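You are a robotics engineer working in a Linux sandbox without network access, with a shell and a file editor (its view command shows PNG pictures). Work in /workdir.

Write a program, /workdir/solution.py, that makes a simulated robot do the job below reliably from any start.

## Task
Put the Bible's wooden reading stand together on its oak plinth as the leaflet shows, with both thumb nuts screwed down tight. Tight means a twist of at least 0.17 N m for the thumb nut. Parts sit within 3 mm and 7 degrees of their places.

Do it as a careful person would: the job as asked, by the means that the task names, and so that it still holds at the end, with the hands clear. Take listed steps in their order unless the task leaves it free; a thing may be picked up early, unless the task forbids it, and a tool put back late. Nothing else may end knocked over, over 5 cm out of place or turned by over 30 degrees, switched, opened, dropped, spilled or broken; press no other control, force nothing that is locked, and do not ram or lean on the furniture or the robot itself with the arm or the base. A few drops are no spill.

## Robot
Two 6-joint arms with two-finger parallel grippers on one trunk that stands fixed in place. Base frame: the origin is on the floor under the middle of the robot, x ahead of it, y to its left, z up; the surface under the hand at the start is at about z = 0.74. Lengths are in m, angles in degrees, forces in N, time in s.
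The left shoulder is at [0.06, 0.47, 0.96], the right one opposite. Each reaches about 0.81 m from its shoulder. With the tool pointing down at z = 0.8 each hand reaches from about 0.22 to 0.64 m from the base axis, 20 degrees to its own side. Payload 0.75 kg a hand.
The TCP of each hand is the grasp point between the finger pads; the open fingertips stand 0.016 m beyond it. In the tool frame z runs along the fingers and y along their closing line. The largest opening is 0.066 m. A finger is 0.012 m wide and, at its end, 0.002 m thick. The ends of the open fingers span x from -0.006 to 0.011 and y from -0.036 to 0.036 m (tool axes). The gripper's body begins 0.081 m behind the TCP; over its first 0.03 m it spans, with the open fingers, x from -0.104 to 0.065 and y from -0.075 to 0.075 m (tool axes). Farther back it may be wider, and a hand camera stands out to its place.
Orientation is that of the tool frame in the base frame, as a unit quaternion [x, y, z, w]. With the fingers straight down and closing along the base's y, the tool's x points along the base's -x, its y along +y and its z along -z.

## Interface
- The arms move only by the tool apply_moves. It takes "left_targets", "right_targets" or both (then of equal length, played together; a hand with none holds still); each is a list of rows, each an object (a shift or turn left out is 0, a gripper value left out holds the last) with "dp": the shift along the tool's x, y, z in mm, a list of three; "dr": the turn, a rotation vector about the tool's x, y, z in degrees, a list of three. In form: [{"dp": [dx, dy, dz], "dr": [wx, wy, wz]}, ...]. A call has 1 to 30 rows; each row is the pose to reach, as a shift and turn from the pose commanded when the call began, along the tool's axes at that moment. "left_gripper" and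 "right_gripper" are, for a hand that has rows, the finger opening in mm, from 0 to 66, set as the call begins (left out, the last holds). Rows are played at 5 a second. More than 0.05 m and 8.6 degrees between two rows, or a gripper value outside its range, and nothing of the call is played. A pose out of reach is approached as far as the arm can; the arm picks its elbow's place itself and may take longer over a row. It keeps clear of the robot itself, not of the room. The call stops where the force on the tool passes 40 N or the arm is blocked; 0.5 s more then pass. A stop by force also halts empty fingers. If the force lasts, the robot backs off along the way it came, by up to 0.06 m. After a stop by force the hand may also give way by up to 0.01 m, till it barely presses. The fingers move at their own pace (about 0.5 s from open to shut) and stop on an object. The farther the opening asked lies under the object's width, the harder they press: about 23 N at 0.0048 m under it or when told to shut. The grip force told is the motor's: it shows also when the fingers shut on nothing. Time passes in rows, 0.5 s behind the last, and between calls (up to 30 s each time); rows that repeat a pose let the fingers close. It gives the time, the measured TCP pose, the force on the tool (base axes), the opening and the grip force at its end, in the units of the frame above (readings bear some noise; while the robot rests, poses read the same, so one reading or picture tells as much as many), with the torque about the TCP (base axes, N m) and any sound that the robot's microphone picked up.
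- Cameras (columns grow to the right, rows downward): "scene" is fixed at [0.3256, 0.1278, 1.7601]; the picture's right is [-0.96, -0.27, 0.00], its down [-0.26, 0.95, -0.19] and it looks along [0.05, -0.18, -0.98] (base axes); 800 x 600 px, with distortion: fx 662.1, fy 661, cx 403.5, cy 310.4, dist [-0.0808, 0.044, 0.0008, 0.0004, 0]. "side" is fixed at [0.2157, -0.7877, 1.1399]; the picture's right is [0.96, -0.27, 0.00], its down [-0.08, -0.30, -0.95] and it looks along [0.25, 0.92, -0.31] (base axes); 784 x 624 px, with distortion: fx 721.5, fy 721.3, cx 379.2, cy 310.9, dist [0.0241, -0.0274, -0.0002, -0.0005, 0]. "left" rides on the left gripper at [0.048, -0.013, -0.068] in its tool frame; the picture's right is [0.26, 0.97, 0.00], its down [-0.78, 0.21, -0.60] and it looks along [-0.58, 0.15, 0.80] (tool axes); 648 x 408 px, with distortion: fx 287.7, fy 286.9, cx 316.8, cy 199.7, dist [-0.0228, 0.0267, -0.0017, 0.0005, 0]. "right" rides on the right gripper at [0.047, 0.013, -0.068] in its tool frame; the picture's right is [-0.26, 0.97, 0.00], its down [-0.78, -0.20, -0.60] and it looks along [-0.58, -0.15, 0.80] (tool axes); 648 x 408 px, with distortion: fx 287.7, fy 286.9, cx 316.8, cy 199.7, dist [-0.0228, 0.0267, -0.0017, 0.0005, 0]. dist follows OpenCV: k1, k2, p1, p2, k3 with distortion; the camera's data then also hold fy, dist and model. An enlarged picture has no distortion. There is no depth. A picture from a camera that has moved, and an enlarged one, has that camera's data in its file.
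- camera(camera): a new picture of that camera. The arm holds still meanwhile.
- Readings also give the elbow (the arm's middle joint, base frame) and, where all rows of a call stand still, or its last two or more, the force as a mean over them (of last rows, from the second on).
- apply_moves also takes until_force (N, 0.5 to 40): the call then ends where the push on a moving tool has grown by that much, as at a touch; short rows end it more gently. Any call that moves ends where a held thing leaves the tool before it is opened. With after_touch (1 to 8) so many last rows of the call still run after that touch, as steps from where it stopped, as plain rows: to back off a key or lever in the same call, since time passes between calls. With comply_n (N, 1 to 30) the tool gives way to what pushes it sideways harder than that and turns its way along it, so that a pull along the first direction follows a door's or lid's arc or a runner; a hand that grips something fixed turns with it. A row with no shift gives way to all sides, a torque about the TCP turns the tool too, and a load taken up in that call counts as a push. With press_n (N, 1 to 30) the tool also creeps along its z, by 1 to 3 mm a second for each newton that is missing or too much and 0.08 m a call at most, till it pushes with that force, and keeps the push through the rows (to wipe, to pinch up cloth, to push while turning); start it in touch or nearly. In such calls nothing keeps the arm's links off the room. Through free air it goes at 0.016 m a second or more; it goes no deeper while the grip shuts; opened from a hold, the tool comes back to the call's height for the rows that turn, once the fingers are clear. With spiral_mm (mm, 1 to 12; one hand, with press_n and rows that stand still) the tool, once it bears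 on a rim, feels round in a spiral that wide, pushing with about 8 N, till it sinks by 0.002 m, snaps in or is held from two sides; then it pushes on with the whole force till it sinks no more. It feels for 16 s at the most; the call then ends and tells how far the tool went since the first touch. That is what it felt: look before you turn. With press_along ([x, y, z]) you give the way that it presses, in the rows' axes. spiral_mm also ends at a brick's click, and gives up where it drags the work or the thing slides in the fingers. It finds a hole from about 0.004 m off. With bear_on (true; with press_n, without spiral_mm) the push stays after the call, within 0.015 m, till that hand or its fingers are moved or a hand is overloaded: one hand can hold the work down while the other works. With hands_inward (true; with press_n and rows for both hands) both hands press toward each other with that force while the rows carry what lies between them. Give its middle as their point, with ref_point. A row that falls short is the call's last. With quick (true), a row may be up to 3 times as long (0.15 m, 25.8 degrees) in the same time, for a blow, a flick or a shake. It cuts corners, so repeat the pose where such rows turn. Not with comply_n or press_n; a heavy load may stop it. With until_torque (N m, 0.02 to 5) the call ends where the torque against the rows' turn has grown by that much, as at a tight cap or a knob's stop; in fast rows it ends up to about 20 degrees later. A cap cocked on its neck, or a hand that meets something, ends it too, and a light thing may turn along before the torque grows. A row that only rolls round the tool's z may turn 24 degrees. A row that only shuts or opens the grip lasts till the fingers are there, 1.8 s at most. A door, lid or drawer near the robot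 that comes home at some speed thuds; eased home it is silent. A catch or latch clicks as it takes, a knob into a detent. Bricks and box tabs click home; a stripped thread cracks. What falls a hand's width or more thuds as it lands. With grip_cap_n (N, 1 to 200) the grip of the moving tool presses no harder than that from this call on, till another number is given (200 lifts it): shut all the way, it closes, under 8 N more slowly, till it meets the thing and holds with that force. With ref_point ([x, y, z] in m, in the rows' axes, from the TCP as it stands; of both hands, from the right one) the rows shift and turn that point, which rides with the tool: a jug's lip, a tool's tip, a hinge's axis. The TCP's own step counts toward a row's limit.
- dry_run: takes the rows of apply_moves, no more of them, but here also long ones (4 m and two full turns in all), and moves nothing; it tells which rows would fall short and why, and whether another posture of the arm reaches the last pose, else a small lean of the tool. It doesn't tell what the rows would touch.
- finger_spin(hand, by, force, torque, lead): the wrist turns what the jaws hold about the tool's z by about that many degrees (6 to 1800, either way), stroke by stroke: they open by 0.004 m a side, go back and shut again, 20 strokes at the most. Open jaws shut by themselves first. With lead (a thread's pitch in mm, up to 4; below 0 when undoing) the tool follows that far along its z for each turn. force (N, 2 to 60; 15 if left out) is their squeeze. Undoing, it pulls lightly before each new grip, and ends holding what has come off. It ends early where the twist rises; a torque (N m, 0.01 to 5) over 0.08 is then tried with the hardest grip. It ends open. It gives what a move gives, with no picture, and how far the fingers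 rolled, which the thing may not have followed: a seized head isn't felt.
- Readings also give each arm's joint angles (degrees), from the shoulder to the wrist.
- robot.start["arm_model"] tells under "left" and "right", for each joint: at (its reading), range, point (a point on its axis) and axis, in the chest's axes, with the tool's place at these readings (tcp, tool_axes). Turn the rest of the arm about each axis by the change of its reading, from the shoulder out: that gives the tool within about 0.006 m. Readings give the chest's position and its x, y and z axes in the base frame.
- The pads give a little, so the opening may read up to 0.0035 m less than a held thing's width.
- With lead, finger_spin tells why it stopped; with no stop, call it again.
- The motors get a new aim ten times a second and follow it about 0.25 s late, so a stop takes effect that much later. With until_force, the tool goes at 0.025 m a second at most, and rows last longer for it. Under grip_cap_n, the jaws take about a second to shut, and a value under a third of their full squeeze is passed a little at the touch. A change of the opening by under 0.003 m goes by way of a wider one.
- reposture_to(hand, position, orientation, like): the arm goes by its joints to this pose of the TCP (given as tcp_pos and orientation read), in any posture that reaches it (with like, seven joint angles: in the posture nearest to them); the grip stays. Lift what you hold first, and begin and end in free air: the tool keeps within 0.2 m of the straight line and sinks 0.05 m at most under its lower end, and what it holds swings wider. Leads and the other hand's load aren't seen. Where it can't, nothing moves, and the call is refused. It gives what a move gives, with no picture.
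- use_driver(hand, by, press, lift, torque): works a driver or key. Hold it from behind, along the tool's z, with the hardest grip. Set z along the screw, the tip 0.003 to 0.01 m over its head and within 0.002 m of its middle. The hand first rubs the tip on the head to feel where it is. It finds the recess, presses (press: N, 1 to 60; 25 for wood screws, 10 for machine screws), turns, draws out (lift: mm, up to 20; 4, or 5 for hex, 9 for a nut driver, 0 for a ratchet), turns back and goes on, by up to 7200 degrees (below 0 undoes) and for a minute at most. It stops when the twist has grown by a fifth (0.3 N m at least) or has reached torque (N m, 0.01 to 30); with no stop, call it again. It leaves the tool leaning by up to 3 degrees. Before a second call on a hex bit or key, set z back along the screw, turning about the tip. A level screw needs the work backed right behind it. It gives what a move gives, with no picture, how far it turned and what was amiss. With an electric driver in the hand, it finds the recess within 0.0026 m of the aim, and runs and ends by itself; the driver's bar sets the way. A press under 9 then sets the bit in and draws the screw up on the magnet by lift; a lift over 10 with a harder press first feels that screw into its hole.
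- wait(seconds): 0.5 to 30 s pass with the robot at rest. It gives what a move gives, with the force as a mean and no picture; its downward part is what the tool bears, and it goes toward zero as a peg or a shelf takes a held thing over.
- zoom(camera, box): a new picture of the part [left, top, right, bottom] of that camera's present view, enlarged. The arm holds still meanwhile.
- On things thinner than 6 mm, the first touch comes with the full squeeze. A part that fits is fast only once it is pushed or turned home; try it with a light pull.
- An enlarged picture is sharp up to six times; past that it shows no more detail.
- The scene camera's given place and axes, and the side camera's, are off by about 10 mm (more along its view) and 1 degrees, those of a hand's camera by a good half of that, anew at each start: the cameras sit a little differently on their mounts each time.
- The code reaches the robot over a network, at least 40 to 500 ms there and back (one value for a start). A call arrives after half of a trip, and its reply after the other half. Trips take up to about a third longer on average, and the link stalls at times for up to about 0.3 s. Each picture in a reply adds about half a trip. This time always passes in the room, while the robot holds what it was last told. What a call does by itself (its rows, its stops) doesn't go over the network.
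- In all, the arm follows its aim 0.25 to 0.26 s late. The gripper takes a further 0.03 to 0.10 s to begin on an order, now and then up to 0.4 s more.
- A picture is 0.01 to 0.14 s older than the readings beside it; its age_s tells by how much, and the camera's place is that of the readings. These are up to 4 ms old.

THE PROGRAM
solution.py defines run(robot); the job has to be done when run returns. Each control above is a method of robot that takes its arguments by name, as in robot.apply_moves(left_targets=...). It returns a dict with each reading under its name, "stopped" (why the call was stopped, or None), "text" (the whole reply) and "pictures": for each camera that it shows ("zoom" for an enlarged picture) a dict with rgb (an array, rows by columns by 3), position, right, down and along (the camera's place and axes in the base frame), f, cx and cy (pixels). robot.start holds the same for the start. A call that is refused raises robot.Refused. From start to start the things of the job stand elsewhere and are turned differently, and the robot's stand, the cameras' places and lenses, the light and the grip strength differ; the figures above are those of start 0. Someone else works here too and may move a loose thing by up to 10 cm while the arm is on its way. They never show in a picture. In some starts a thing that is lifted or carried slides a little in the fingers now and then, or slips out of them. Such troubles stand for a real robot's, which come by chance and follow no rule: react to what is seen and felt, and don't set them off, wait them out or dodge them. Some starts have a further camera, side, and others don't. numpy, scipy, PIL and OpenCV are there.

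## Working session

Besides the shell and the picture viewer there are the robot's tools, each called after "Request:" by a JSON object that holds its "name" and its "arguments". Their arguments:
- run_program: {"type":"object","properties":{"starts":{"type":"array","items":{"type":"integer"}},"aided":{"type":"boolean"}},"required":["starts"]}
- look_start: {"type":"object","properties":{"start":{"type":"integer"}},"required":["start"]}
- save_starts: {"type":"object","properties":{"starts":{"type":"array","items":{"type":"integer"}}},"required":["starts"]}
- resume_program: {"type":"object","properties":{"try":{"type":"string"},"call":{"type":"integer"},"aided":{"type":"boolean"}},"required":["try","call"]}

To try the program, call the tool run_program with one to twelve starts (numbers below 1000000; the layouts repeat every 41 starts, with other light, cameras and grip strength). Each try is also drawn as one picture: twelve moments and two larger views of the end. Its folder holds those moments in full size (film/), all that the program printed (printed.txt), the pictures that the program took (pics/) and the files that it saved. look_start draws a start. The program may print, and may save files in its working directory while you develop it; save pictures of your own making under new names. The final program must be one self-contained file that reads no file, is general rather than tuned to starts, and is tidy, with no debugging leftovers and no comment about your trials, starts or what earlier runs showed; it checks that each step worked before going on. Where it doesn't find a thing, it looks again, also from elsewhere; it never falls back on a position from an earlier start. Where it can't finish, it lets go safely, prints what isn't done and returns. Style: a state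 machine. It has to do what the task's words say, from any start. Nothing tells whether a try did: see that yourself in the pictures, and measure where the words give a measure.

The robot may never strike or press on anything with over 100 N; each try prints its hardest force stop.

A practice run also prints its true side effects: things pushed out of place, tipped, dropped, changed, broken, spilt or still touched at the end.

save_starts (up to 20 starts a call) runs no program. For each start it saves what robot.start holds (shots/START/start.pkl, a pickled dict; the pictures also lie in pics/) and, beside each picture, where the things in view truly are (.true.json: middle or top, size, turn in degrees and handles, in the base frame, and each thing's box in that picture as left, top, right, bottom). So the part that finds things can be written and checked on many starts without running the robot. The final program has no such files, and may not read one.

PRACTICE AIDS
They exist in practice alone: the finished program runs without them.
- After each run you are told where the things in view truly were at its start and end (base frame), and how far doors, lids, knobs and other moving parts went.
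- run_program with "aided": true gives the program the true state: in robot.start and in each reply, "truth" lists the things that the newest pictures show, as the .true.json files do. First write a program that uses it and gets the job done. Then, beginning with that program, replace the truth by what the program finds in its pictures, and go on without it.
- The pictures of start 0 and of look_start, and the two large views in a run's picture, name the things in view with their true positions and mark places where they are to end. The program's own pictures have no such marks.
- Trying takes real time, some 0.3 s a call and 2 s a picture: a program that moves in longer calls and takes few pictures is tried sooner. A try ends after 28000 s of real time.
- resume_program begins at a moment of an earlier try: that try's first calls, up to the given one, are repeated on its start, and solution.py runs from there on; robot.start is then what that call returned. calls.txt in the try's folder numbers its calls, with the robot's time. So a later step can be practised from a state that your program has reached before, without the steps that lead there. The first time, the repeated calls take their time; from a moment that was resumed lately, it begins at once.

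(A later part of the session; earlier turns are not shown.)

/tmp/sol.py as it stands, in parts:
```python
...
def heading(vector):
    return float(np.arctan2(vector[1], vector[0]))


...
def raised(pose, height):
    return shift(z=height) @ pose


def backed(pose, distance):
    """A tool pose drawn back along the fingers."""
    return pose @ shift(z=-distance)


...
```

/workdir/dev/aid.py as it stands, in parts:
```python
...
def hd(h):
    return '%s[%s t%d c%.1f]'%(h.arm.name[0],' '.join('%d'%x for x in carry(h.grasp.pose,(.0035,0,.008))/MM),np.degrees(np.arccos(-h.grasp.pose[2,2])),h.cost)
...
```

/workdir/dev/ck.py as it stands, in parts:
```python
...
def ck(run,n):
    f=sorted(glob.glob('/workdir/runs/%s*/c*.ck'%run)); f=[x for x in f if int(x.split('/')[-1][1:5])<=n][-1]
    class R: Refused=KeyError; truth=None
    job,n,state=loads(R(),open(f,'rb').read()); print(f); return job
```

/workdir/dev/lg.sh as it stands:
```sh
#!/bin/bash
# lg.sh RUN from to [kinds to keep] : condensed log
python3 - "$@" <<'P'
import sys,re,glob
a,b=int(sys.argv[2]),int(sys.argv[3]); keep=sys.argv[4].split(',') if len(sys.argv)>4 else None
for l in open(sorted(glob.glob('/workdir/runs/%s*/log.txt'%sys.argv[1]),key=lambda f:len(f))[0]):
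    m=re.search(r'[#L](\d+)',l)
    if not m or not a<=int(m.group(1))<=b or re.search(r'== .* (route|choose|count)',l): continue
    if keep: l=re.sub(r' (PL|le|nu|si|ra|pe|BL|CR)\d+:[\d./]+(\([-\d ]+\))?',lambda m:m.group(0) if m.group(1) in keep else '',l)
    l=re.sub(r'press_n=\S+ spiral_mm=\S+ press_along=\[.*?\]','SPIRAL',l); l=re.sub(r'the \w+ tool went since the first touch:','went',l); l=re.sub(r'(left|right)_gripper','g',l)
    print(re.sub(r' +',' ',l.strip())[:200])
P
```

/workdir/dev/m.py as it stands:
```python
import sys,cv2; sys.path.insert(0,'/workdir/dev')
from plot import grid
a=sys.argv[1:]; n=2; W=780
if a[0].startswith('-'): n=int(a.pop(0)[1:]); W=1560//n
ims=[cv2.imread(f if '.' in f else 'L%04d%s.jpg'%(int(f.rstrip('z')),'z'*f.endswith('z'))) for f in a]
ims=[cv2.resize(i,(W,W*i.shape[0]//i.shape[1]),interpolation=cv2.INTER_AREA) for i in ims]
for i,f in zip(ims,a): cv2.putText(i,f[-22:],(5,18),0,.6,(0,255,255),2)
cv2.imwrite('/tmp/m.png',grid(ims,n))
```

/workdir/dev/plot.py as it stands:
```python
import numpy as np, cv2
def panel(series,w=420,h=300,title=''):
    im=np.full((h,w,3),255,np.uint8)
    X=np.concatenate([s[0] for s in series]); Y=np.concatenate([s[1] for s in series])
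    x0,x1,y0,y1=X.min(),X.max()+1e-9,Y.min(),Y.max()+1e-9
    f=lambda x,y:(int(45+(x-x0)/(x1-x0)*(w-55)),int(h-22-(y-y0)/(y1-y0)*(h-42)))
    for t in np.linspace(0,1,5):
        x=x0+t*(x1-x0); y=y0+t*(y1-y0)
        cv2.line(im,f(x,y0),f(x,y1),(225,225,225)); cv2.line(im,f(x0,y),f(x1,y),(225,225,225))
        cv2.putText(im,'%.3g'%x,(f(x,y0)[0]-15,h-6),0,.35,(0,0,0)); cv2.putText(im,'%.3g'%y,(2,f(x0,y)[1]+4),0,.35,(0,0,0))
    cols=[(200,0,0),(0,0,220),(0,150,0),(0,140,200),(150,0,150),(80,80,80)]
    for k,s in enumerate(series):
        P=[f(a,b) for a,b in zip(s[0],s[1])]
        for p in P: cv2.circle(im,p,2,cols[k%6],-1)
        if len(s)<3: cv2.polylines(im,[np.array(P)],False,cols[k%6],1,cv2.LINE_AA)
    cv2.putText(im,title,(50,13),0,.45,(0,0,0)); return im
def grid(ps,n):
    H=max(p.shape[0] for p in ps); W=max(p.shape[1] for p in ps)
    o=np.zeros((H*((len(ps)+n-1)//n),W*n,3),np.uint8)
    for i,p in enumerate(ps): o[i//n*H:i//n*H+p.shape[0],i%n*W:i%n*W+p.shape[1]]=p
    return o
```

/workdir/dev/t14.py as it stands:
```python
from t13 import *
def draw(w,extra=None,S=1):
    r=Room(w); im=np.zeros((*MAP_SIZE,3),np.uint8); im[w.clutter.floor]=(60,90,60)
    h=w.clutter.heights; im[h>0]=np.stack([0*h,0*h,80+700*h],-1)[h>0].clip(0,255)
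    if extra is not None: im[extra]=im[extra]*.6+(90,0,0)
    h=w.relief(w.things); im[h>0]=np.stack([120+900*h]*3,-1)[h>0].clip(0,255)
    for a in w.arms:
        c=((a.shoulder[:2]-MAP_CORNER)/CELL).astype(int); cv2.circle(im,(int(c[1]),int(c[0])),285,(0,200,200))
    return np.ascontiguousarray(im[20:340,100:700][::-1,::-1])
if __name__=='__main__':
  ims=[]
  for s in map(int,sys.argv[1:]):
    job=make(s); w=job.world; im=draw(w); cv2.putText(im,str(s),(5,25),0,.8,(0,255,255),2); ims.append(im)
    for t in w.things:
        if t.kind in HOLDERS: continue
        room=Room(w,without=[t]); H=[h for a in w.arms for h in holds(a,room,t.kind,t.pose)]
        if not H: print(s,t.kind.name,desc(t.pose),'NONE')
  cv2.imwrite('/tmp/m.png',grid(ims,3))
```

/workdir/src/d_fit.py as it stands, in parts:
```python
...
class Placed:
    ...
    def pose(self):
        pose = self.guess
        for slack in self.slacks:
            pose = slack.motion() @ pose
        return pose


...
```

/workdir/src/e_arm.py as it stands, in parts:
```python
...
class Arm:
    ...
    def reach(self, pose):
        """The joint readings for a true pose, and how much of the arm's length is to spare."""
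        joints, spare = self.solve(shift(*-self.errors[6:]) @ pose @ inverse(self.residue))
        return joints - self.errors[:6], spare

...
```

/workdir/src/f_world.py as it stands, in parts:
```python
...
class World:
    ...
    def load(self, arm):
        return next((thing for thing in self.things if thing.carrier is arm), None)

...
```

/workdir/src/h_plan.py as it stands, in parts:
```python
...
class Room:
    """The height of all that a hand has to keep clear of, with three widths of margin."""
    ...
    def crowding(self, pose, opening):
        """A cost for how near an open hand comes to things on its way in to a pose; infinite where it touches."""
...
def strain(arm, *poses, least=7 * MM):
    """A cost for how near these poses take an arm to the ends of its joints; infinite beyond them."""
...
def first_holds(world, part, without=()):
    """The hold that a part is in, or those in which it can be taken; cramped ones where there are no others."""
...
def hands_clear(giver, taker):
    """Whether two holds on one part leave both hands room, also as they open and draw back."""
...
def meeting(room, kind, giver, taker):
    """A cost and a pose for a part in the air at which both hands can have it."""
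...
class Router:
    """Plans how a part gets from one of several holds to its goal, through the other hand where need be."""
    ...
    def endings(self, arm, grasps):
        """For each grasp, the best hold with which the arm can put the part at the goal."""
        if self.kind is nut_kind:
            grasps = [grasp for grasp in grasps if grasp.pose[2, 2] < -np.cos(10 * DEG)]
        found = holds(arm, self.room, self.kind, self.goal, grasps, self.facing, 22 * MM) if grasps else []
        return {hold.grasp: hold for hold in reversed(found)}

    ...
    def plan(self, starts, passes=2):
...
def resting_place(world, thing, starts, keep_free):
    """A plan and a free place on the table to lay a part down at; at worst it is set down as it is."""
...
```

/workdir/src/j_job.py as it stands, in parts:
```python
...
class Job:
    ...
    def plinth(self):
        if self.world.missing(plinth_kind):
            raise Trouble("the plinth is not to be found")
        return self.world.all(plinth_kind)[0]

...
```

```bash
cd /workdir/dev; ./lg.sh 037_start43 140 500 PL,nu | grep -v "^L[0-9]* S\|^#" | cut -c1-200 | head -120; cd ../runs/037_start43; python3 ../../dev/m.py 130 132 >/dev/null; cat ../../dev/aid.py | head -80
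```

```text
L151 l ok 1.9s PL13:1.00/0.8(1 -1 0)
L152 l ok 1.9s PL14:0.98/0.9(1 -1 0)
== #152 238s/374s make_way nu
== #152 238s/375s slide
L157 r ok 3.1s PL533:0.90/0.9(1 -0 0)
L159 r ok 0.9s PL150:0.81/0.9(1 0 0)
L167 r ok 2.8s PL465:0.88/0.9(1 0 0)
L170 r ok 2.5s PL467:0.88/0.9(1 -0 0)
L173 r ok 2.1s PL459:0.89/0.9(1 -0 0)
L176 r ok 2.7s PL467:0.89/1.0(2 -1 0) nu35:0.87/1.0(2 -0 1)
L179 r ok 2.5s PL473:0.86/1.0(1 -1 -1) nu63:0.91/1.0(2 -0 1)
L182 r ok 2.3s PL475:0.83/1.0(1 -1 -2) nu63:0.92/1.0(2 -0 1)
L187 r ok 2.1s PL560:0.87/0.9(1 -0 0) nu63:0.93/1.0(2 -0 1)
== #187 290s/425s make_way
== #187 290s/426s approach le r[-3 0 13 t0 c0.0]
L191 r ok 2.1s PL308:0.86/1.0(1 -0 0) nu89:0.93/1.0(2 -0 1)
== #191 300s/432s pick le
L193 r ok 0.9s PL32:0.71/1.0(1 1 0) nu21:0.98/1.0(3 -0 1)
L199 r ok 0.9s PL59:0.82/1.0(3 0 0) HOLD p[-0.5 0.1 21.7] r[ -0.02 -179.93 0.57]
== #199 311s/440s insert le
L202 r ok 2.9s PL237:0.87/1.0(1 -0 0) nu63:0.93/1.0(2 -0 1) HOLD p[-0.6 -0.1 21.8] r[ -0.02 -179.93 -1.22]
L205 r ok 2.5s PL245:0.88/1.0(1 -0 0) nu63:0.94/1.0(2 -0 1) HOLD p[-0.6 -0.2 21.9] r[ -0.03 -179.85 -1.96]
SINK #223 le True [ 0.5 0. 28.7] [ 0.7 -0.1 -1.2]
L229 r ok 2.9s PL325:0.85/1.0(1 -0 0) nu63:0.93/1.0(2 -0 1)
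== #229 353s/478s check le
== #229 353s/478s approach nu r[-3 0 12 t0 c0.1]
L231 r ok 0.9s PL17:1.00/0.9(1 -0 0) nu59:0.89/1.0(2 -1 1)
== #231 358s/482s pick nu
L233 r ok 0.9s PL11:1.00/0.9(1 -0 0) nu64:0.87/1.0(2 -1 1)
L239 r ok 1.0s PL12:1.00/0.8(1 -0 0) nu37:0.87/1.0(2 -1 -1) HOLD p[-0.3 0.1 21. ] r[ 0.05 -178.71 -0.35]
== #239 367s/489s insert nu
L243 r ok 1.3s PL237:0.84/0.9(1 0 0) nu36:0.85/1.0(1 -0 -1) HOLD p[-0.1 0. 20.9] r[ 0.01 -178.17 0.02]
L245 r ok 1.0s PL216:0.83/0.8(1 -0 0) nu36:0.83/0.9(0 0 -1) HOLD p[-0.1 0.1 20.9] r[ 0.02 -178.29 0. ]
SINK #250 nu True [-0.1 -0.6 6.8] [ 0.4 0.7 -1.5]
== #253 388s/508s screw nu
L255 r ok 1.4s PL33:0.77/1.0(0 -0 0) nu70:0.82/0.9(-0 -0 -1)
L266 r ok 1.2s PL34:0.88/0.9(-0 -0 0) nu68:0.80/0.8(-0 -0 -2)
L281 r ok 1.0s PL39:0.74/0.8(-1 0 0) nu65:0.82/0.8(1 1 -0)
L293 r ok 5.4s PL21:0.91/0.9(0 -0 0) nu68:0.83/0.8(-0 0 -1)
L306 r ok 2.1s PL269:0.87/0.9(1 0 0) nu63:0.93/0.8(1 0 -0)
== #306 514s/801s check nu
== #306 514s/801s unblock nu
L311 l ok 3.4s nu81:0.13/0.1(223 535 2)
L312 l ok 4.6s nu82:0.13/0.1(223 535 2)
L314 l ok 3.8s nu81:0.11/0.0(223 535 2)
L315 l ok 2.8s nu81:0.13/0.0(223 535 2)
L317 l ok 2.1s nu82:0.27/0.5(223 535 2)
L318 l ok 2.1s nu82:0.18/0.4(223 535 2)
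L320 l ok 1.9s nu63:0.50/0.5(222 533 2)
L321 l ok 2.0s nu63:0.51/0.4(221 533 2)
L323 l ok 2.5s nu74:0.41/0.5(221 533 2)
L324 l ok 2.6s nu74:0.41/0.4(221 533 2)
== #324 548s/852s unblock nu
!! #324 TROUBLE no hand can get at the thumb nut
== #324 548s/853s recover nu
== #325 554s/856s search nu
L339 l ok 2.3s
L340 l ok 2.6s
L342 l ok 1.6s
L343 l ok 2.0s
L346 r ok 1.3s PL307:0.89/0.9(1 -0 0) nu49:0.98/0.9(2 -0 -0)
L347 r ok 1.5s PL307:0.88/0.9(1 -0 0) nu49:0.98/0.9(1 -0 -0)
== #347 590s/933s make_way nu
== #347 590s/933s approach nu r[-3 0 12 t0 c0.0]
L349 r ok 1.2s nu54:0.80/0.9(1 0 0) nu44:0.52/0.9(0 -1 -3)
== #349 600s/937s pick nu
L351 r ok 1.3s PL6:1.00/1.0(1 -0 0) nu53:0.82/0.9(1 0 1) nu42:0.46/0.9(1 -1 -3)
L358 r NO 2.0s PL7:1.00/1.0(1 0 0) nu56:0.78/0.9(1 1 1) nu42:0.43/0.8(-3 1 -2) HOLD p[-6.4 -0.7 18.7] r[ 0.27 175.83 1.14]
== #358 612s/946s insert nu
L362 r ok 2.0s PL222:0.87/1.0(2 0 0) nu41:0.41/0.6(2 2 0) HOLD p[-6.7 -0.6 17.9] r[ 0.22 172.78 2.23]
L364 r ok 4.0s PL218:0.86/1.0(2 0 0) nu39:0.39/0.6(2 2 0) HOLD p[-6.7 -0.8 17.7] r[ 0.4 172.15 2.91]
SINK #372 nu True [1.4 0.4 7.8] [ 2.4 3.3 -2.4]
== #375 639s/978s screw nu
L378 r NO 1.2s PL217:0.86/1.0(3 0 0) nu64:0.19/0.3(-4 -13 1)
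!! #378 TROUBLE the right camera does not show the thumb nut where it should be
== #378 644s/982s recover nu
== #379 648s/984s search nu
L394 l ok 2.1s
L395 l ok 2.8s
L397 l ok 1.5s
L398 l ok 1.3s
== #398 675s/1032s make_way nu
== #398 675s/1032s unblock nu
L400 l ok 3.0s nu72:0.31/0.4(195 532 -32)
L401 l ok 3.9s nu72:0.31/0.4(195 532 -32)
L403 l ok 2.6s nu70:0.28/0.4(195 532 -32)
L404 l ok 2.6s nu69:0.27/0.4(195 532 -32)
L406 l ok 1.5s nu70:0.25/0.4(195 532 -32)
L407 l ok 1.9s nu69:0.27/0.4(195 532 -32)
L409 l ok 1.5s nu69:0.10/0.0(195 532 -32)
L410 l ok 1.8s nu67:0.10/0.0(195 532 -32)
== #410 702s/1062s unblock nu
!! #410 TROUBLE no hand can get at the thumb nut
== #410 702s/1063s recover nu
== #411 708s/1065s search nu
L425 l ok 1.5s
L426 l ok 2.0s
L428 l ok 1.1s
L429 l ok 1.4s
L432 r ok 1.2s PL308:0.85/0.9(1 -1 0) nu48:1.00/0.9(2 -0 1)
L433 r ok 1.5s PL308:0.85/0.9(1 -1 0) nu48:1.00/0.8(2 -0 1)
== #433 745s/1121s make_way nu
== #433 745s/1121s unblock nu
L435 r ok 1.2s PL96:0.90/1.0(3 -1 0) nu40:0.73/0.9(2 -9 -16)
L436 r ok 1.1s PL125:0.87/1.0(3 -1 0) nu40:0.71/0.8(1 -9 -16)
L438 r ok 1.0s PL327:0.85/0.9(1 -0 0) nu48:0.92/0.8(1 0 1) nu40:0.61/0.8(6 -8 -16)
L439 r ok 1.0s PL328:0.84/1.0(1 0 0) nu48:0.92/0.9(1 0 1) nu40:0.57/0.8(7 -8 -16)
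L441 r ok 1.0s PL285:0.85/0.9(3 -2 0) nu29:0.91/0.9(2 -1 0) nu40:0.53/0.6(5 -7 -16)
L442 r ok 1.2s PL293:0.84/0.9(4 -2 0) nu29:0.92/0.9(2 -2 -0) nu44:0.54/0.6(6 -8 -16)
L444 r ok 1.3s PL336:0.92/1.0(4 -4 0) nu44:0.65/0.6(4 -3 -16)
L445 r ok 1.4s PL336:0.92/1.0(4 -4 0) nu47:0.65/0.5(3 -3 -16)
L447 r ok 2.3s PL222:0.91/0.9(3 -3 0) nu67:0.87/0.8(2 -2 0) nu54:0.42/0.6(3 -3 -16)
L448 r ok 1.6s PL229:0.87/0.9(3 -5 0) nu67:0.87/0.8(2 -4 0) nu49:0.67/0.9(4 4 -16)
L450 r ok 1.2s PL261:0.94/0.9(4 -2 0) nu17:0.88/0.8(3 -1 0) nu41:0.58/0.9(-5 -2 -16)
L451 r ok 1.5s PL259:0.95/0.9(4 -2 0) nu17:0.83/0.7(3 -1 -0) nu39:0.59/0.9(-6 -2 -16)
== #451 776s/1150s unblock nu
!! #451 TROUBLE no hand can get at the thumb nut
== #451 776s/1150s recover nu
== #453 786s/1154s search nu
L468 l ok 1.8s
from lib import *
import time,gzip,io,traceback
KINDS=[plinth_kind,ledge_kind,nut_kind,side_kind,rail_kind,peg_kind,block_kind,cradle_kind]
SHAPES=[k.shape for k in KINDS]+[PALM,LINK]
TN={plinth_kind:'oak plinth'}
AB={plinth_kind:'PL',ledge_kind:'le',nut_kind:'nu',side_kind:'si',rail_kind:'ra',peg_kind:'pe',block_kind:'BL',cradle_kind:'CR'}
SHOTS=[]; LOG=[None]; PICS=[True]
def log(*a):
    if LOG[0] is None: LOG[0]=open('log.txt','a')
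    print(*a,file=LOG[0],flush=True)
class Counted:
    def __init__(s,robot,n=0): s.r=robot; s.n=n; s.start=robot.start; s.Refused=robot.Refused; s.truth=robot.start.get('truth'); s.t=robot.start.get('time_s',0)
    def __getattr__(s,k):
        f=getattr(s.r,k)
        def g(**a):
            s.n+=1
            try: r=f(**a)
            except s.Refused as e: log('   #%d REFUSED'%s.n,k,e); raise
            if r.get('truth'): s.truth=r['truth']
            if k in('camera','zoom'): SHOTS.append(r['pictures'])
            s.t=r.get('time_s',s.t)
            if k not in('camera','zoom'):
                h=[x for x in('left','right') if x+'_targets' in a or a.get('hand')==x]
                extra=[l for l in r['text'].split('\n') if not l.startswith(('left_','right_','chest','time_s','truth')) and l.strip() and 'allow a turn' not in l and 'stops so far' not in l]
                o=' '.join('%s %s F%s o%.1f'%(x[0],(np.array(r[x+'_tcp_pos'])/MM).round(1),np.round(r[x+'_wrist_force']).astype(int),r[x+'_opening']/MM)+(' tz%.2f'%r[x+'_wrist_torque'][2]) for x in h)
                log('   #%d %.0fs'%(s.n,s.t),'n%d'%len(a.get(h[0]+'_targets',[])) if h else '',o,*['%s=%s'%(q,np.round(v,2)) for q,v in a.items() if not q.endswith('targets') and q!='hand'],' | '.join(extra).replace('; the commanded pose is now the measured one','')[:260])
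            return r
        return g
def mid(kind):
    p=np.vstack([s[-1] for s in kind.shape.solids]); return (p.min(0)+p.max(0))/2
def true_of(w,t):
    c=carry(t.pose,mid(t.kind)); T=[x for x in (w.robot.truth or []) if x['name']==TN.get(t.kind,t.kind.name)]
    if T:
        x=min(T,key=lambda x:length(c-x['centre'])); return x,(c-x['centre'])/MM
    return None,None
def tell(w,t):
    o='%s%d:%.2f/%.1f'%(AB[t.kind],t.seen,t.support,t.colour); x,d=true_of(w,t)
    if x: o+='(%.0f %.0f %.0f)'%tuple(d)
    return o
_look=World.look
def look(w,arm,target=None,*a,**k):
    SHOTS.clear(); before=dumps(w,(w,arm,target,a,k),True) if PICS[0] else None
    t0=time.time(); r=_look(w,arm,target,*a,**k); n=w.robot.n
    if PICS[0]: pickle.dump((before,[{c:dict(p,rgb=cv2.imencode('.png',p['rgb'],[16,1])[1]) for c,p in x.items()} for x in SHOTS],w.robot.truth),open('K%04d.pk'%n,'wb'))
    if PICS[0]:
        for i,s in enumerate(w.sights): cv2.imwrite('L%04d%s.jpg'%(n,'' if i==0 else 'z'),overlay(*s,S=1.5 if i==0 else 1.2),[1,80])
    log('  L%d'%n,arm.name[0] if arm else 'S','ok' if r else 'NO','%.1fs'%(time.time()-t0),' '.join(tell(w,t) for t in w.things if t.seen>5 or t is target),*['HOLD '+desc(inverse(t.local)) for t in w.things if t.carrier is arm and arm])
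    return r
World.look=look
_match=World.match
def match(w,arm,views,*a):
    global fit
    _fit=fit.__globals__['fit']
    def spy(sights,*b): w.sights=sights; return _fit(sights,*b)
    fit.__globals__['fit']=spy
    try: return _match(w,arm,views,*a)
    finally: _fit.__globals__['fit']=_fit
World.match=match
def dumps(w,what,slim=False):
    class P(pickle.Pickler):
        def persistent_id(s,o):
            if o is w.robot: return 'robot'
            if isinstance(o,Shape): return 's%d'%SHAPES.index(o) if o in SHAPES else None
            if isinstance(o,Kind): return 'k%d'%KINDS.index(o)
            if isinstance(o,np.ndarray) and o.ndim>=2 and o.shape[:2] in((600,800),(408,648)): return 'none'
            if isinstance(o,dict) and 'pictures' in o and o['pictures']: return 'empty'
            if slim and isinstance(o,Clutter): return 'none'
    sights=w.__dict__.pop('sights',None); f=io.BytesIO(); P(f).dump(what); w.sights=sights
    return gzip.compress(f.getvalue(),1)
def loads(robot,data):
    class U(pickle.Unpickler):
        def persistent_load(s,k): return robot if k=='robot' else None if k in('none','empty') else (SHAPES if k[0]=='s' else KINDS)[int(k[1:])]
        def find_class(s,m,n): return KeyError if n=='Refused' else super().find_class(m,n)
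    return U(io.BytesIO(gzip.decompress(data))).load()
def save(job,name,state): open(name+'.ck','wb').write(dumps(job.world,(job,job.world.robot.n,state)))
def relook(run,n,go=True):
    before,shots,tr=pickle.load(open(sorted(glob.glob('/workdir/runs/%s*/K%04d.pk'%(run,n)))[0],'rb'))
    class R:
        Refused=KeyError; truth=tr
        def camera(s,**k): return {'pictures':{c:dict(p,rgb=cv2.imdecode(p['rgb'],1)) for c,p in shots.pop(0).items()}}
```

View /tmp/m.png

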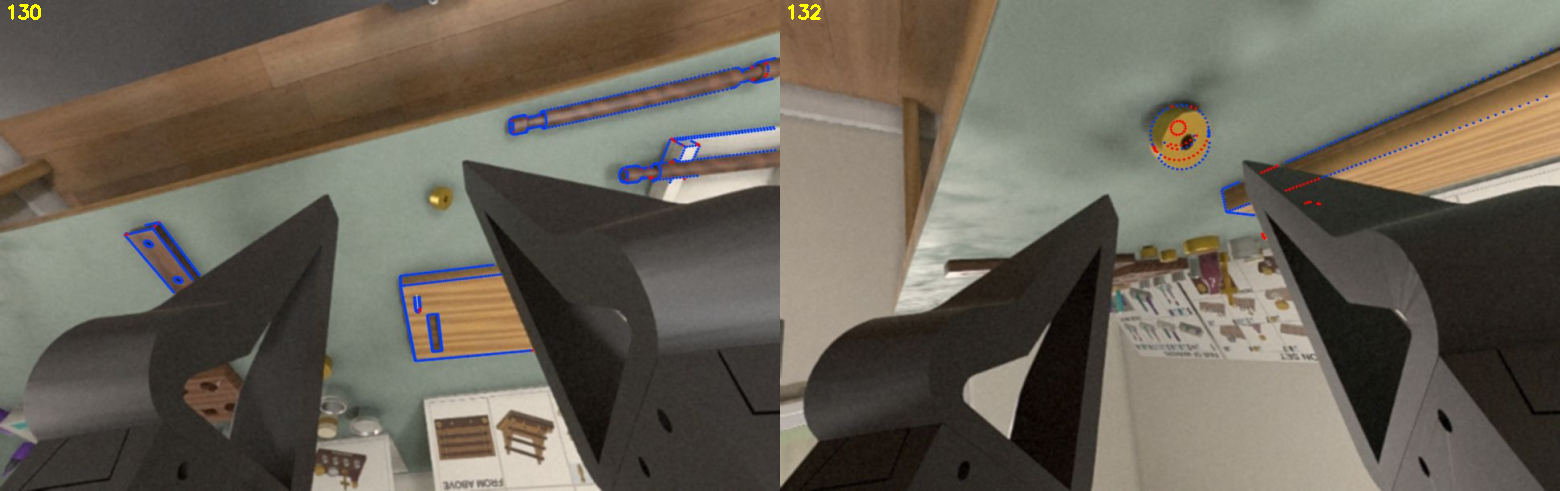

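```bash
cd /workdir/dev; cat > /tmp/t.py <<'E'
from aid import *
for n in (92,104,130,132,347,349,358,378,432,447):
    try: b,s,tr=pickle.load(open(sorted(glob.glob('/workdir/runs/037_start43/K%04d.pk'%n))[0],'rb'))
    except Exception as e: print(n,e); continue
    print(n,[ {k:v for k,v in x.items() if k not in('box','name')} for x in tr if 'nut' in x['name']])
E
./py /tmp/t.py; cd ../runs/037_start43; python3 ../../dev/m.py -2 349 351 358 378 >/dev/null
```

```text
92 [{'centre': [0.547, -0.376, 0.747], 'size': [0.025, 0.025, 0.015], 'yaw': 96.0, 'tilt': 0, 'foot_top_z': [0.74, 0.755]}, {'centre': [0.328, -0.072, 0.764], 'size': [0.025, 0.025, 0.015], 'yaw': -113.0, 'tilt': 0, 'foot_top_z': [0.756, 0.772]}]
104 [{'centre': [0.547, -0.376, 0.747], 'size': [0.025, 0.025, 0.015], 'yaw': 96.0, 'tilt': 0, 'foot_top_z': [0.74, 0.755]}, {'centre': [0.359, -0.099, 0.751], 'size': [0.025, 0.025, 0.015], 'yaw': -123.0, 'tilt': 45, 'foot_top_z': [0.734, 0.768]}]
130 [{'centre': [0.547, -0.376, 0.747], 'size': [0.025, 0.025, 0.015], 'yaw': 96.0, 'tilt': 0, 'foot_top_z': [0.74, 0.755]}, {'centre': [0.359, -0.099, 0.751], 'size': [0.025, 0.025, 0.015], 'yaw': -123.0, 'tilt': 45, 'foot_top_z': [0.734, 0.768]}]
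132 [{'centre': [0.547, -0.376, 0.747], 'size': [0.025, 0.025, 0.015], 'yaw': 96.0, 'tilt': 0, 'foot_top_z': [0.74, 0.755]}, {'centre': [0.359, -0.099, 0.751], 'size': [0.025, 0.025, 0.015], 'yaw': -123.0, 'tilt': 45, 'foot_top_z': [0.734, 0.768]}]
347 [{'centre': [0.367, -0.133, 0.78], 'size': [0.025, 0.025, 0.015], 'yaw': -21.0, 'tilt': 0, 'foot_top_z': [0.773, 0.788]}, {'centre': [0.336, -0.114, 0.75], 'size': [0.025, 0.025, 0.015], 'yaw': -166.0, 'tilt': 46, 'foot_top_z': [0.734, 0.767]}]
349 [{'centre': [0.367, -0.133, 0.78], 'size': [0.025, 0.025, 0.015], 'yaw': -21.0, 'tilt': 0, 'foot_top_z': [0.773, 0.788]}, {'centre': [0.336, -0.114, 0.75], 'size': [0.025, 0.025, 0.015], 'yaw': -166.0, 'tilt': 46, 'foot_top_z': [0.734, 0.767]}]
358 [{'centre': [0.367, -0.133, 0.78], 'size': [0.025, 0.025, 0.015], 'yaw': -21.0, 'tilt': 0, 'foot_top_z': [0.773, 0.788]}, {'centre': [0.335, -0.113, 0.769], 'size': [0.025, 0.025, 0.015], 'yaw': -167.0, 'tilt': 46, 'foot_top_z': [0.753, 0.785]}]
378 [{'centre': [0.367, -0.133, 0.78], 'size': [0.025, 0.025, 0.015], 'yaw': -21.0, 'tilt': 0, 'foot_top_z': [0.773, 0.788]}, {'centre': [0.358, -0.323, 0.786], 'size': [0.025, 0.025, 0.015], 'yaw': 130.0, 'tilt': 90, 'foot_top_z': [0.77, 0.801]}]
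432 [{'centre': [0.367, -0.133, 0.78], 'size': [0.025, 0.025, 0.015], 'yaw': -21.0, 'tilt': 0, 'foot_top_z': [0.773, 0.788]}, {'centre': [0.358, -0.323, 0.786], 'size': [0.025, 0.025, 0.015], 'yaw': 130.0, 'tilt': 90, 'foot_top_z': [0.77, 0.801]}]
447 [{'centre': [0.367, -0.133, 0.78], 'size': [0.025, 0.025, 0.015], 'yaw': -21.0, 'tilt': 0, 'foot_top_z': [0.773, 0.788]}, {'centre': [0.358, -0.323, 0.786], 'size': [0.025, 0.025, 0.015], 'yaw': 130.0, 'tilt': 90, 'foot_top_z': [0.77, 0.801]}]
```

View /tmp/m.png

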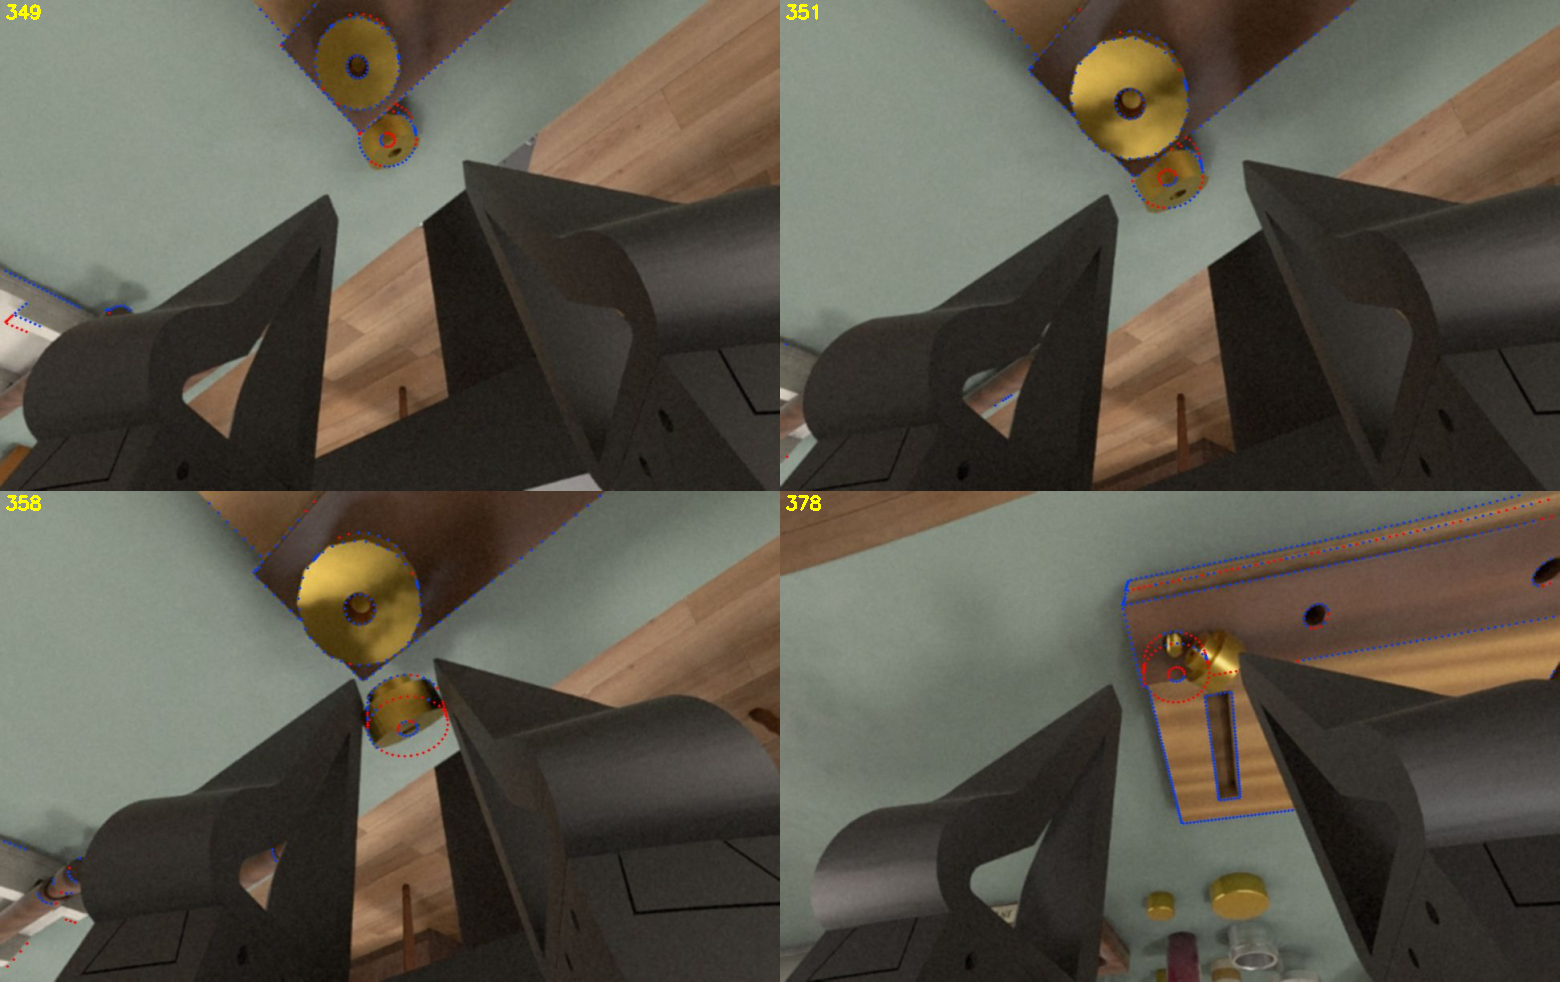

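```bash
cd /workdir/dev; ./lg.sh 037_start21 600 700 BL,pe | grep -v "^#" | cut -c1-200 | head -70; cat ck.py; ls ../runs/037_start21/*.ck | tail -12
```

```text
L600 r ok 2.8s BL222:0.93/0.9(9 -12 0) pe97:0.93/1.0(9 -12 -0)
L602 r ok 0.9s BL122:0.94/0.9(9 -12 0)
L612 r ok 0.9s BL48:0.94/1.0(9 -12 0) pe20:0.64/0.9(9 -12 -0) pe13:0.70/0.9(10 -11 -0) HOLD p[ 4.4 -0.1 7. ] r[ -0.19 -179.89 -0.01]
== #612 906s/1221s insert ra
L616 r ok 3.0s BL6:0.92/0.5 HOLD p[ 4.4 -0.1 8.3] r[ -0.19 -179.12 -0.01]
L619 r ok 2.9s BL9:0.95/0.5 HOLD p[ 4.2 -0. 8.1] r[ -0.18 -179.3 -0.01]
SINK #627 ra True [ 0.3 -0.2 22.6] [-1.5 1.1 -0.6]
L633 r ok 3.2s BL82:0.89/1.0
== #633 932s/1248s check ra
== #633 932s/1251s unblock pe
L636 l ok 1.7s BL130:0.82/1.0 pe74:0.90/0.8(10 -9 -0) pe53:0.94/0.7(11 -10 -0)
L637 l ok 1.8s BL132:0.83/0.9 pe74:0.90/0.9(10 -8 -0) pe53:0.94/0.7(10 -10 -0)
L639 l ok 1.0s BL185:0.96/0.9 pe77:0.84/0.9(9 -9 -0) pe57:0.89/0.8(10 -10 -0)
L640 l ok 1.0s BL185:0.96/0.9 pe77:0.84/0.9(10 -9 -0) pe57:0.90/0.9(10 -10 -0)
== #640 947s/1265s unblock pe
!! #640 TROUBLE no hand can get at the page peg
== #640 947s/1265s recover pe
== #641 955s/1268s search pe
L643 S ok 1.6s
L644 S ok 1.6s BL299:0.95/0.9 pe38:0.86/0.8(10 -10 -0)
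L645 S ok 1.4s BL188:0.92/0.9
== #646 955s/1276s make_way pe
== #646 955s/1278s unblock pe
L648 l ok 1.4s BL126:0.70/0.9 pe75:0.90/0.8(10 -10 -0) pe69:0.96/0.7(10 -11 0)
L649 l ok 1.4s BL127:0.65/0.9 pe75:0.90/0.8(10 -11 -0) pe69:0.95/0.7(10 -11 0)
L651 l ok 1.0s BL184:0.96/0.9 pe77:0.82/0.9(10 -10 -0) pe69:0.91/0.8(10 -11 0)
L652 l ok 1.0s BL184:0.96/0.9 pe77:0.83/0.9(10 -10 -0) pe68:0.91/0.9(10 -11 0)
== #652 968s/1289s unblock pe
!! #652 TROUBLE no hand can get at the page peg
== #652 968s/1289s recover pe
== #653 975s/1292s search pe
L655 S ok 1.7s
L656 S ok 1.8s BL299:0.96/0.9 pe39:0.85/0.7(10 -10 -0)
L657 S ok 1.3s BL188:0.92/0.9
== #658 975s/1299s make_way pe
== #658 975s/1302s unblock pe
L660 l ok 1.6s BL126:0.87/0.9 pe75:0.91/0.9(10 -11 -0) pe69:0.95/0.8(10 -12 0)
L661 l ok 1.6s BL125:0.72/0.9 pe75:0.91/0.9(10 -11 -0) pe70:0.95/0.8(10 -12 0)
L663 l ok 1.0s BL184:0.96/0.9 pe77:0.81/1.0(10 -11 -0) pe67:0.91/0.9(10 -11 0)
L664 l ok 1.1s BL183:0.96/0.9 pe77:0.81/1.0(10 -11 -0) pe66:0.91/0.8(10 -11 0)
== #664 988s/1313s unblock pe
!! #664 TROUBLE no hand can get at the page peg
== #664 988s/1313s recover pe
== #665 995s/1316s search pe
L667 S ok 1.9s
L668 S ok 1.6s BL298:0.96/0.9 pe39:0.86/0.8(10 -10 -0)
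L669 S ok 1.4s BL188:0.92/0.9
== #670 995s/1324s make_way pe
== #670 995s/1326s unblock pe
L672 l ok 1.4s BL126:0.72/0.9 pe75:0.92/0.9(10 -11 -0) pe69:0.95/0.7(11 -11 0)
L673 l ok 1.5s BL129:0.82/0.9 pe74:0.91/0.9(11 -10 -1) pe67:0.95/0.8(11 -11 -0)
L675 l ok 0.9s BL184:0.96/0.9 pe77:0.83/0.9(11 -10 -1) pe68:0.83/0.8(11 -11 -0)
L676 l ok 1.2s BL184:0.96/0.9 pe77:0.83/0.9(10 -10 -1) pe68:0.91/0.8(11 -11 -0)
== #676 1008s/1338s unblock pe
!! #676 TROUBLE no hand can get at the page peg
== #676 1008s/1338s recover pe
== #677 1016s/1341s search pe
L679 S ok 2.0s
L680 S ok 1.9s BL299:0.95/0.9 pe38:0.86/0.8(11 -10 -1)
L681 S ok 1.5s BL188:0.92/0.9
== #682 1016s/1349s make_way pe
== #682 1016s/1352s unblock pe
L684 l ok 1.4s BL125:0.88/0.9 pe74:0.90/0.9(10 -11 -1) pe68:0.95/0.7(10 -12 0)
L685 l ok 1.5s BL126:0.82/0.9 pe74:0.91/0.9(10 -11 -1) pe68:0.95/0.7(10 -12 0)
L687 l ok 0.9s BL184:0.96/0.9 pe77:0.82/0.9(10 -10 -1) pe69:0.91/0.9(11 -11 0)
L688 l ok 1.0s BL184:0.96/0.9 pe77:0.81/0.9(10 -10 -1) pe69:0.91/0.8(11 -10 0)
== #688 1029s/1362s unblock pe
!! #688 TROUBLE no hand can get at the page peg
== #688 1029s/1362s recover pe
== #689 1036s/1365s search pe
from t14 import *
from aid import loads,desc,hd,tell
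def ck(run,n):
    f=sorted(glob.glob('/workdir/runs/%s*/c*.ck'%run)); f=[x for x in f if int(x.split('/')[-1][1:5])<=n][-1]
    class R: Refused=KeyError; truth=None
    job,n,state=loads(R(),open(f,'rb').read()); print(f); return job
../runs/037_start21/c0646_make_way.ck
../runs/037_start21/c0652_unblock.ck
../runs/037_start21/c0653_search.ck
../runs/037_start21/c0658_make_way.ck
../runs/037_start21/c0664_unblock.ck
../runs/037_start21/c0665_search.ck
../runs/037_start21/c0670_make_way.ck
../runs/037_start21/c0676_unblock.ck
../runs/037_start21/c0677_search.ck
../runs/037_start21/c0682_make_way.ck
../runs/037_start21/c0688_unblock.ck
../runs/037_start21/c0689_search.ck
```

```bash
cd /workdir/dev; cat > /tmp/t.py <<'E'
from ck import *
job=ck('037_start21',640); w=job.world
for t in w.things: print(t.kind.name,(t.pose[:3,3]/MM).round(0),round(heading(t.pose[:3,0])/DEG))
for a in w.arms: print(a.name,(a.errors[:6]/DEG).round(1),(a.errors[6:]/MM).round(1))
p=job.part
for q in w.all(peg_kind):
  room=Room(w,without=[q])
  for arm in w.arms:
    res=[]
    for way in peg_kind.alike:
        for g in peg_kind.grasps:
            tool=q.pose@way@g.pose
            if tool[2,2]<-0.4 and abs(tool[2,1])<.6:
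                j,sp=arm.reach(tool); s=strain(arm,tool,raised(tool,.037),backed(tool,.06))
                res.append((s,room.crowding(tool,g.opening),round(sp/MM),round(np.degrees(np.arccos(-tool[2,2]))),round(heading(tool[:3,2])/DEG)))
    print(q.pose[:2,3].round(3),arm.name,'reachable',sum(r[0]<99 for r in res),'both',sum(r[0]+r[1]<99 for r in res),max(res,key=lambda r:r[2]))
    print(sorted([r for r in res if r[0]<99])[:5])
draw(w,job.keep_free)
E
./py /tmp/t.py; grep -n "def draw" -A16 t14.py
```

```text
/workdir/runs/037_start21/c0640_unblock.ck
plinth [ 491. -329.  740.] 91
parts block [598.  33. 740.] -90
rail cradle [429.  35. 740.] 90
round rail [ 499. -328.  795.] -89
notched side [ 471. -415.  748.] 91
notched side [ 469. -244.  747.] 91
page peg [627.  93. 746.] -90
page peg [571.  94. 746.] -90
ledge bar [ 549. -328.  759.] 91
thumb nut [ 548. -227.  773.] 91
thumb nut [ 550. -431.  774.] 91
round rail [ 465. -328.  828.] -89
round rail [ 430. -330.  862.] 91
left [ 0.6  0.4 -0.6 -1.4  0.4 -2. ] [ 9.2 -9.9  1.8]
right [ 1.  -0.   0.2 -4.  -1.7 -2.9] [ 1.7 -5.2 -0.3]
[0.627 0.093] left reachable 76 both 14 (inf, inf, 117, 59, -31)
[(0.0, 0.0, 40, 35, -1), (0.0, 0.0, 57, 36, -16), (0.0, 0.38130972708419386, 40, 35, -1), (0.0, 0.4643345641556875, 62, 48, -1), (0.0, 0.5954409924813377, 60, 48, -1)]
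[0.627 0.093] right reachable 0 both 0 (inf, inf, -16, 58, 44)
[]
[0.571 0.094] left reachable 120 both 41 (inf, inf, 160, 58, -30)
[(0.0, 0.0, 42, 20, 1), (0.0, 0.0, 42, 20, 1), (0.0, 0.0, 43, 20, 1), (0.0, 0.0, 53, 20, -14), (0.0, 0.0, 53, 35, 15)]
[0.571 0.094] right reachable 0 both 0 (inf, inf, 22, 58, 45)
[]
2:def draw(w,extra=None,S=1):
3-    r=Room(w); im=np.zeros((*MAP_SIZE,3),np.uint8); im[w.clutter.floor]=(60,90,60)
4-    h=w.clutter.heights; im[h>0]=np.stack([0*h,0*h,80+700*h],-1)[h>0].clip(0,255)
5-    if extra is not None: im[extra]=im[extra]*.6+(90,0,0)
6-    h=w.relief(w.things); im[h>0]=np.stack([120+900*h]*3,-1)[h>0].clip(0,255)
7-    for a in w.arms:
8-        c=((a.shoulder[:2]-MAP_CORNER)/CELL).astype(int); cv2.circle(im,(int(c[1]),int(c[0])),285,(0,200,200))
9-    return np.ascontiguousarray(im[20:340,100:700][::-1,::-1])
10-if __name__=='__main__':
11-  ims=[]
12-  for s in map(int,sys.argv[1:]):
13-    job=make(s); w=job.world; im=draw(w); cv2.putText(im,str(s),(5,25),0,.8,(0,255,255),2); ims.append(im)
14-    for t in w.things:
15-        if t.kind in HOLDERS: continue
16-        room=Room(w,without=[t]); H=[h for a in w.arms for h in holds(a,room,t.kind,t.pose)]
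17-        if not H: print(s,t.kind.name,desc(t.pose),'NONE')
18-  cv2.imwrite('/tmp/m.png',grid(ims,3))
```

```bash
cd /workdir/dev; cat > /tmp/t.py <<'E'
from ck import *
job=ck('037_start21',640); w=job.world
p=job.part; print(p.pose[:3,3], job.step)
starts=first_holds(w,p); print(len(starts))
R=Router(w,p,job.plinth.pose@job.goal)
for arm in w.arms:
    e=R.endings(arm,peg_kind.grasps); print(arm.name,len(e))
    for h in e.values(): print('  ',hd(h))
arm=w.right; res=[]
for way in peg_kind.alike:
    for g in peg_kind.grasps:
        tool=R.goal@way@g.pose
        if tool[2,2]<-0.4 and abs(tool[2,1])<.6:
            j,sp=arm.reach(tool); s=strain(arm,tool,raised(tool,.037),backed(tool,.06),least=22*MM)
            res.append((round(s,1),round(R.room.crowding(tool,g.opening),1),round(sp/MM),round(np.degrees(np.arccos(-tool[2,2]))),round(heading(tool[:3,2])/DEG),round(g.cost,1)))
print(sorted([r for r in res if r[0]+r[1]<99])[:25])
t0=time.time(); print(R.plan(starts),time.time()-t0)
print(resting_place(w,p,starts,job.keep_free))
cv2.imwrite('/tmp/m.png',cv2.resize(draw(w,job.keep_free),None,fx=2,fy=2))
E
./py /tmp/t.py
```

```text
/workdir/runs/037_start21/c0640_unblock.ck
[0.571 0.094 0.746] 8
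41
left 0
right 11
   r[1 0 53 t35 c3.1]
   r[2 0 53 t58 c4.3]
   r[0 0 54 t0 c3.2]
   r[1 0 54 t19 c2.8]
   r[2 0 53 t48 c3.8]
   r[1 0 25 t19 c1.4]
   r[2 0 24 t35 c3.0]
   r[0 0 25 t0 c1.7]
   r[0 0 24 t19 c0.5]
   r[1 0 24 t35 c2.1]
   r[0 0 24 t0 c0.7]/tmp/t.py:15: RuntimeWarning: invalid value encountered in arccos
  res.append((round(s,1),round(R.room.crowding(tool,g.opening),1),round(sp/MM),round(np.degrees(np.arccos(-tool[2,2]))),round(heading(tool[:3,2])/DEG),round(g.cost,1)))
Traceback (most recent call last):
  File "/tmp/t.py", line 15, in <module>
    res.append((round(s,1),round(R.room.crowding(tool,g.opening),1),round(sp/MM),round(np.degrees(np.arccos(-tool[2,2]))),round(heading(tool[:3,2])/DEG),round(g.cost,1)))
                                                                                 ~~~~~^^^^^^^^^^^^^^^^^^^^^^^^^^^^^^^^^^^
ValueError: cannot convert float NaN to integer
```

View /tmp/m.png

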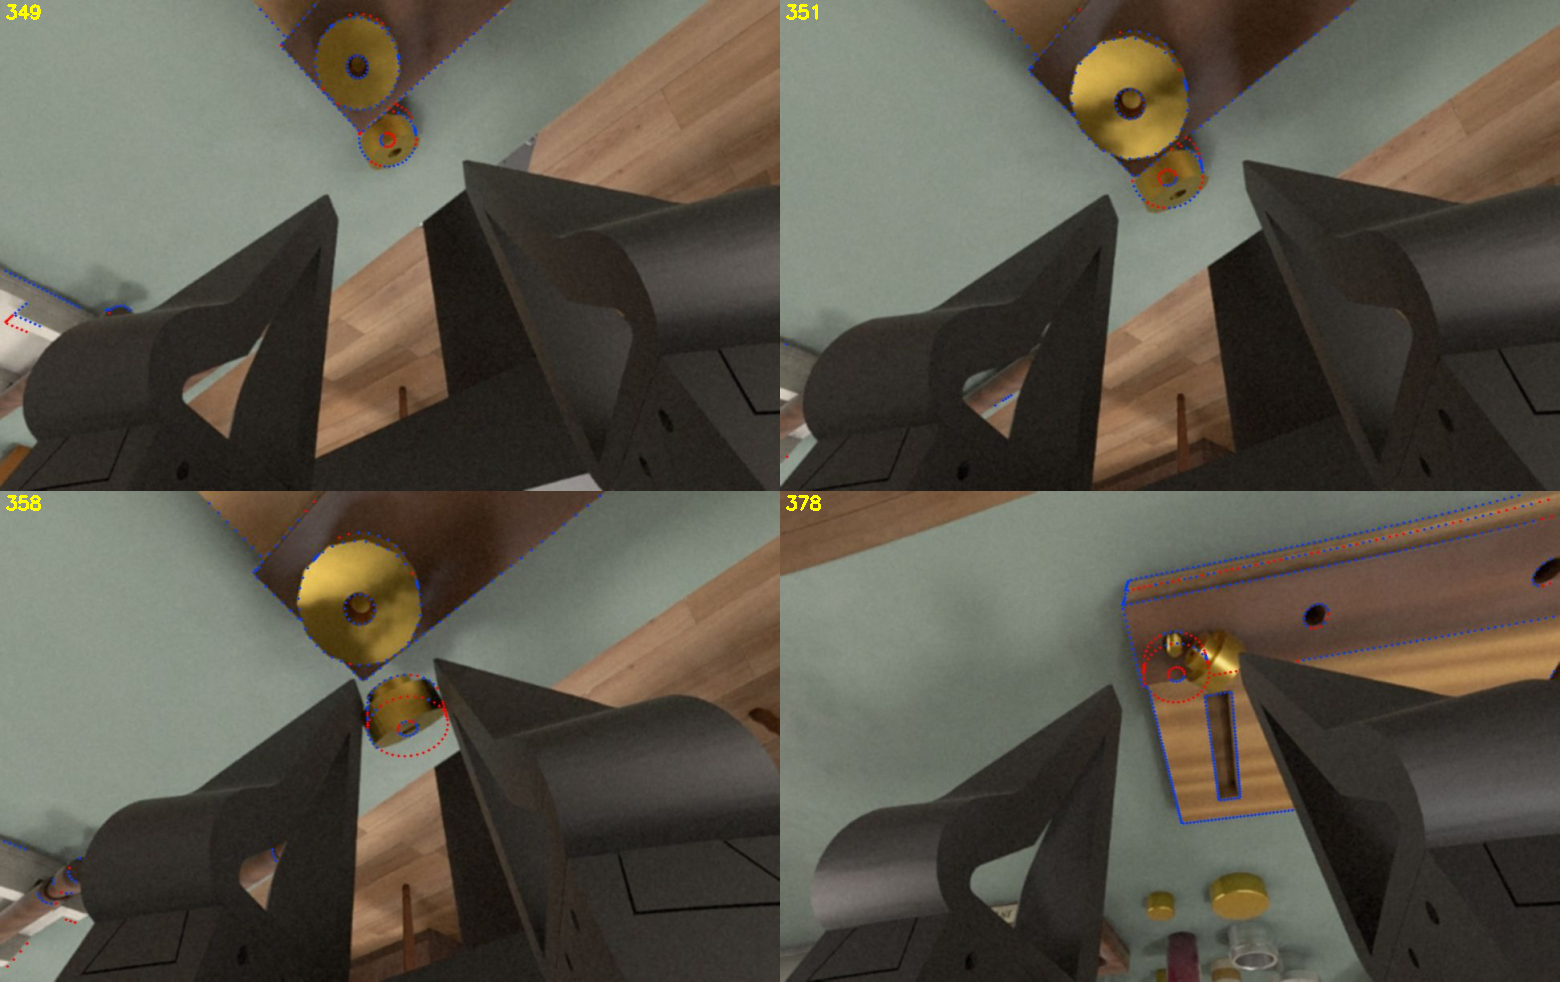

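```bash
cd /workdir/dev; cat > /tmp/t.py <<'E'
from ck import *
job=ck('037_start21',640); w=job.world
p=job.part; print(p.pose[:3,3], job.step)
starts=first_holds(w,p); print(len(starts),{hd(h) for h in {h.grasp:h for h in starts[::-1]}.values()})
R=Router(w,p,job.plinth.pose@job.goal)
ends=sorted(R.endings(w.right,peg_kind.grasps).values(),key=lambda h:h.cost)
t0=time.time(); print(R.plan(starts),time.time()-t0)
print(resting_place(w,p,starts,job.keep_free))
for s in {h.grasp:h for h in starts[::-1]}.values():
  for e in ends:
    ok=[k for k,way in enumerate(peg_kind.alike) if hands_clear(s._replace(way=np.eye(4)),e._replace(way=way))]
    if ok: print(hd(s),hd(e),ok,[round(meeting(R.room,peg_kind,s._replace(way=np.eye(4)),e._replace(way=peg_kind.alike[k]))[0],1) for k in ok])
E
./py /tmp/t.py; grep -n "def hd" -A5 aid.py
```

```text
/workdir/runs/037_start21/c0640_unblock.ck
[0.571 0.094 0.746] 8
41 {'l[0 0 24 t19 c0.2]', 'l[2 0 24 t35 c1.7]', 'l[-1 0 23 t48 c1.5]', 'l[-3 0 24 t48 c2.5]', 'l[1 0 53 t35 c2.9]', 'l[1 0 25 t19 c1.2]', 'l[1 0 54 t19 c2.7]', 'l[1 0 24 t35 c0.8]', 'l[2 0 53 t48 c3.9]'}
None 1.0961716175079346
(None, None)
96:def hd(h):
97-    return '%s[%s t%d c%.1f]'%(h.arm.name[0],' '.join('%d'%x for x in carry(h.grasp.pose,(.0035,0,.008))/MM),np.degrees(np.arccos(-h.grasp.pose[2,2])),h.cost)
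98-class Halt(BaseException): pass
99-def instrument(job,until,most):
100-    count=[0]; T0=time.time()
101-    def wrap_state(name):
```

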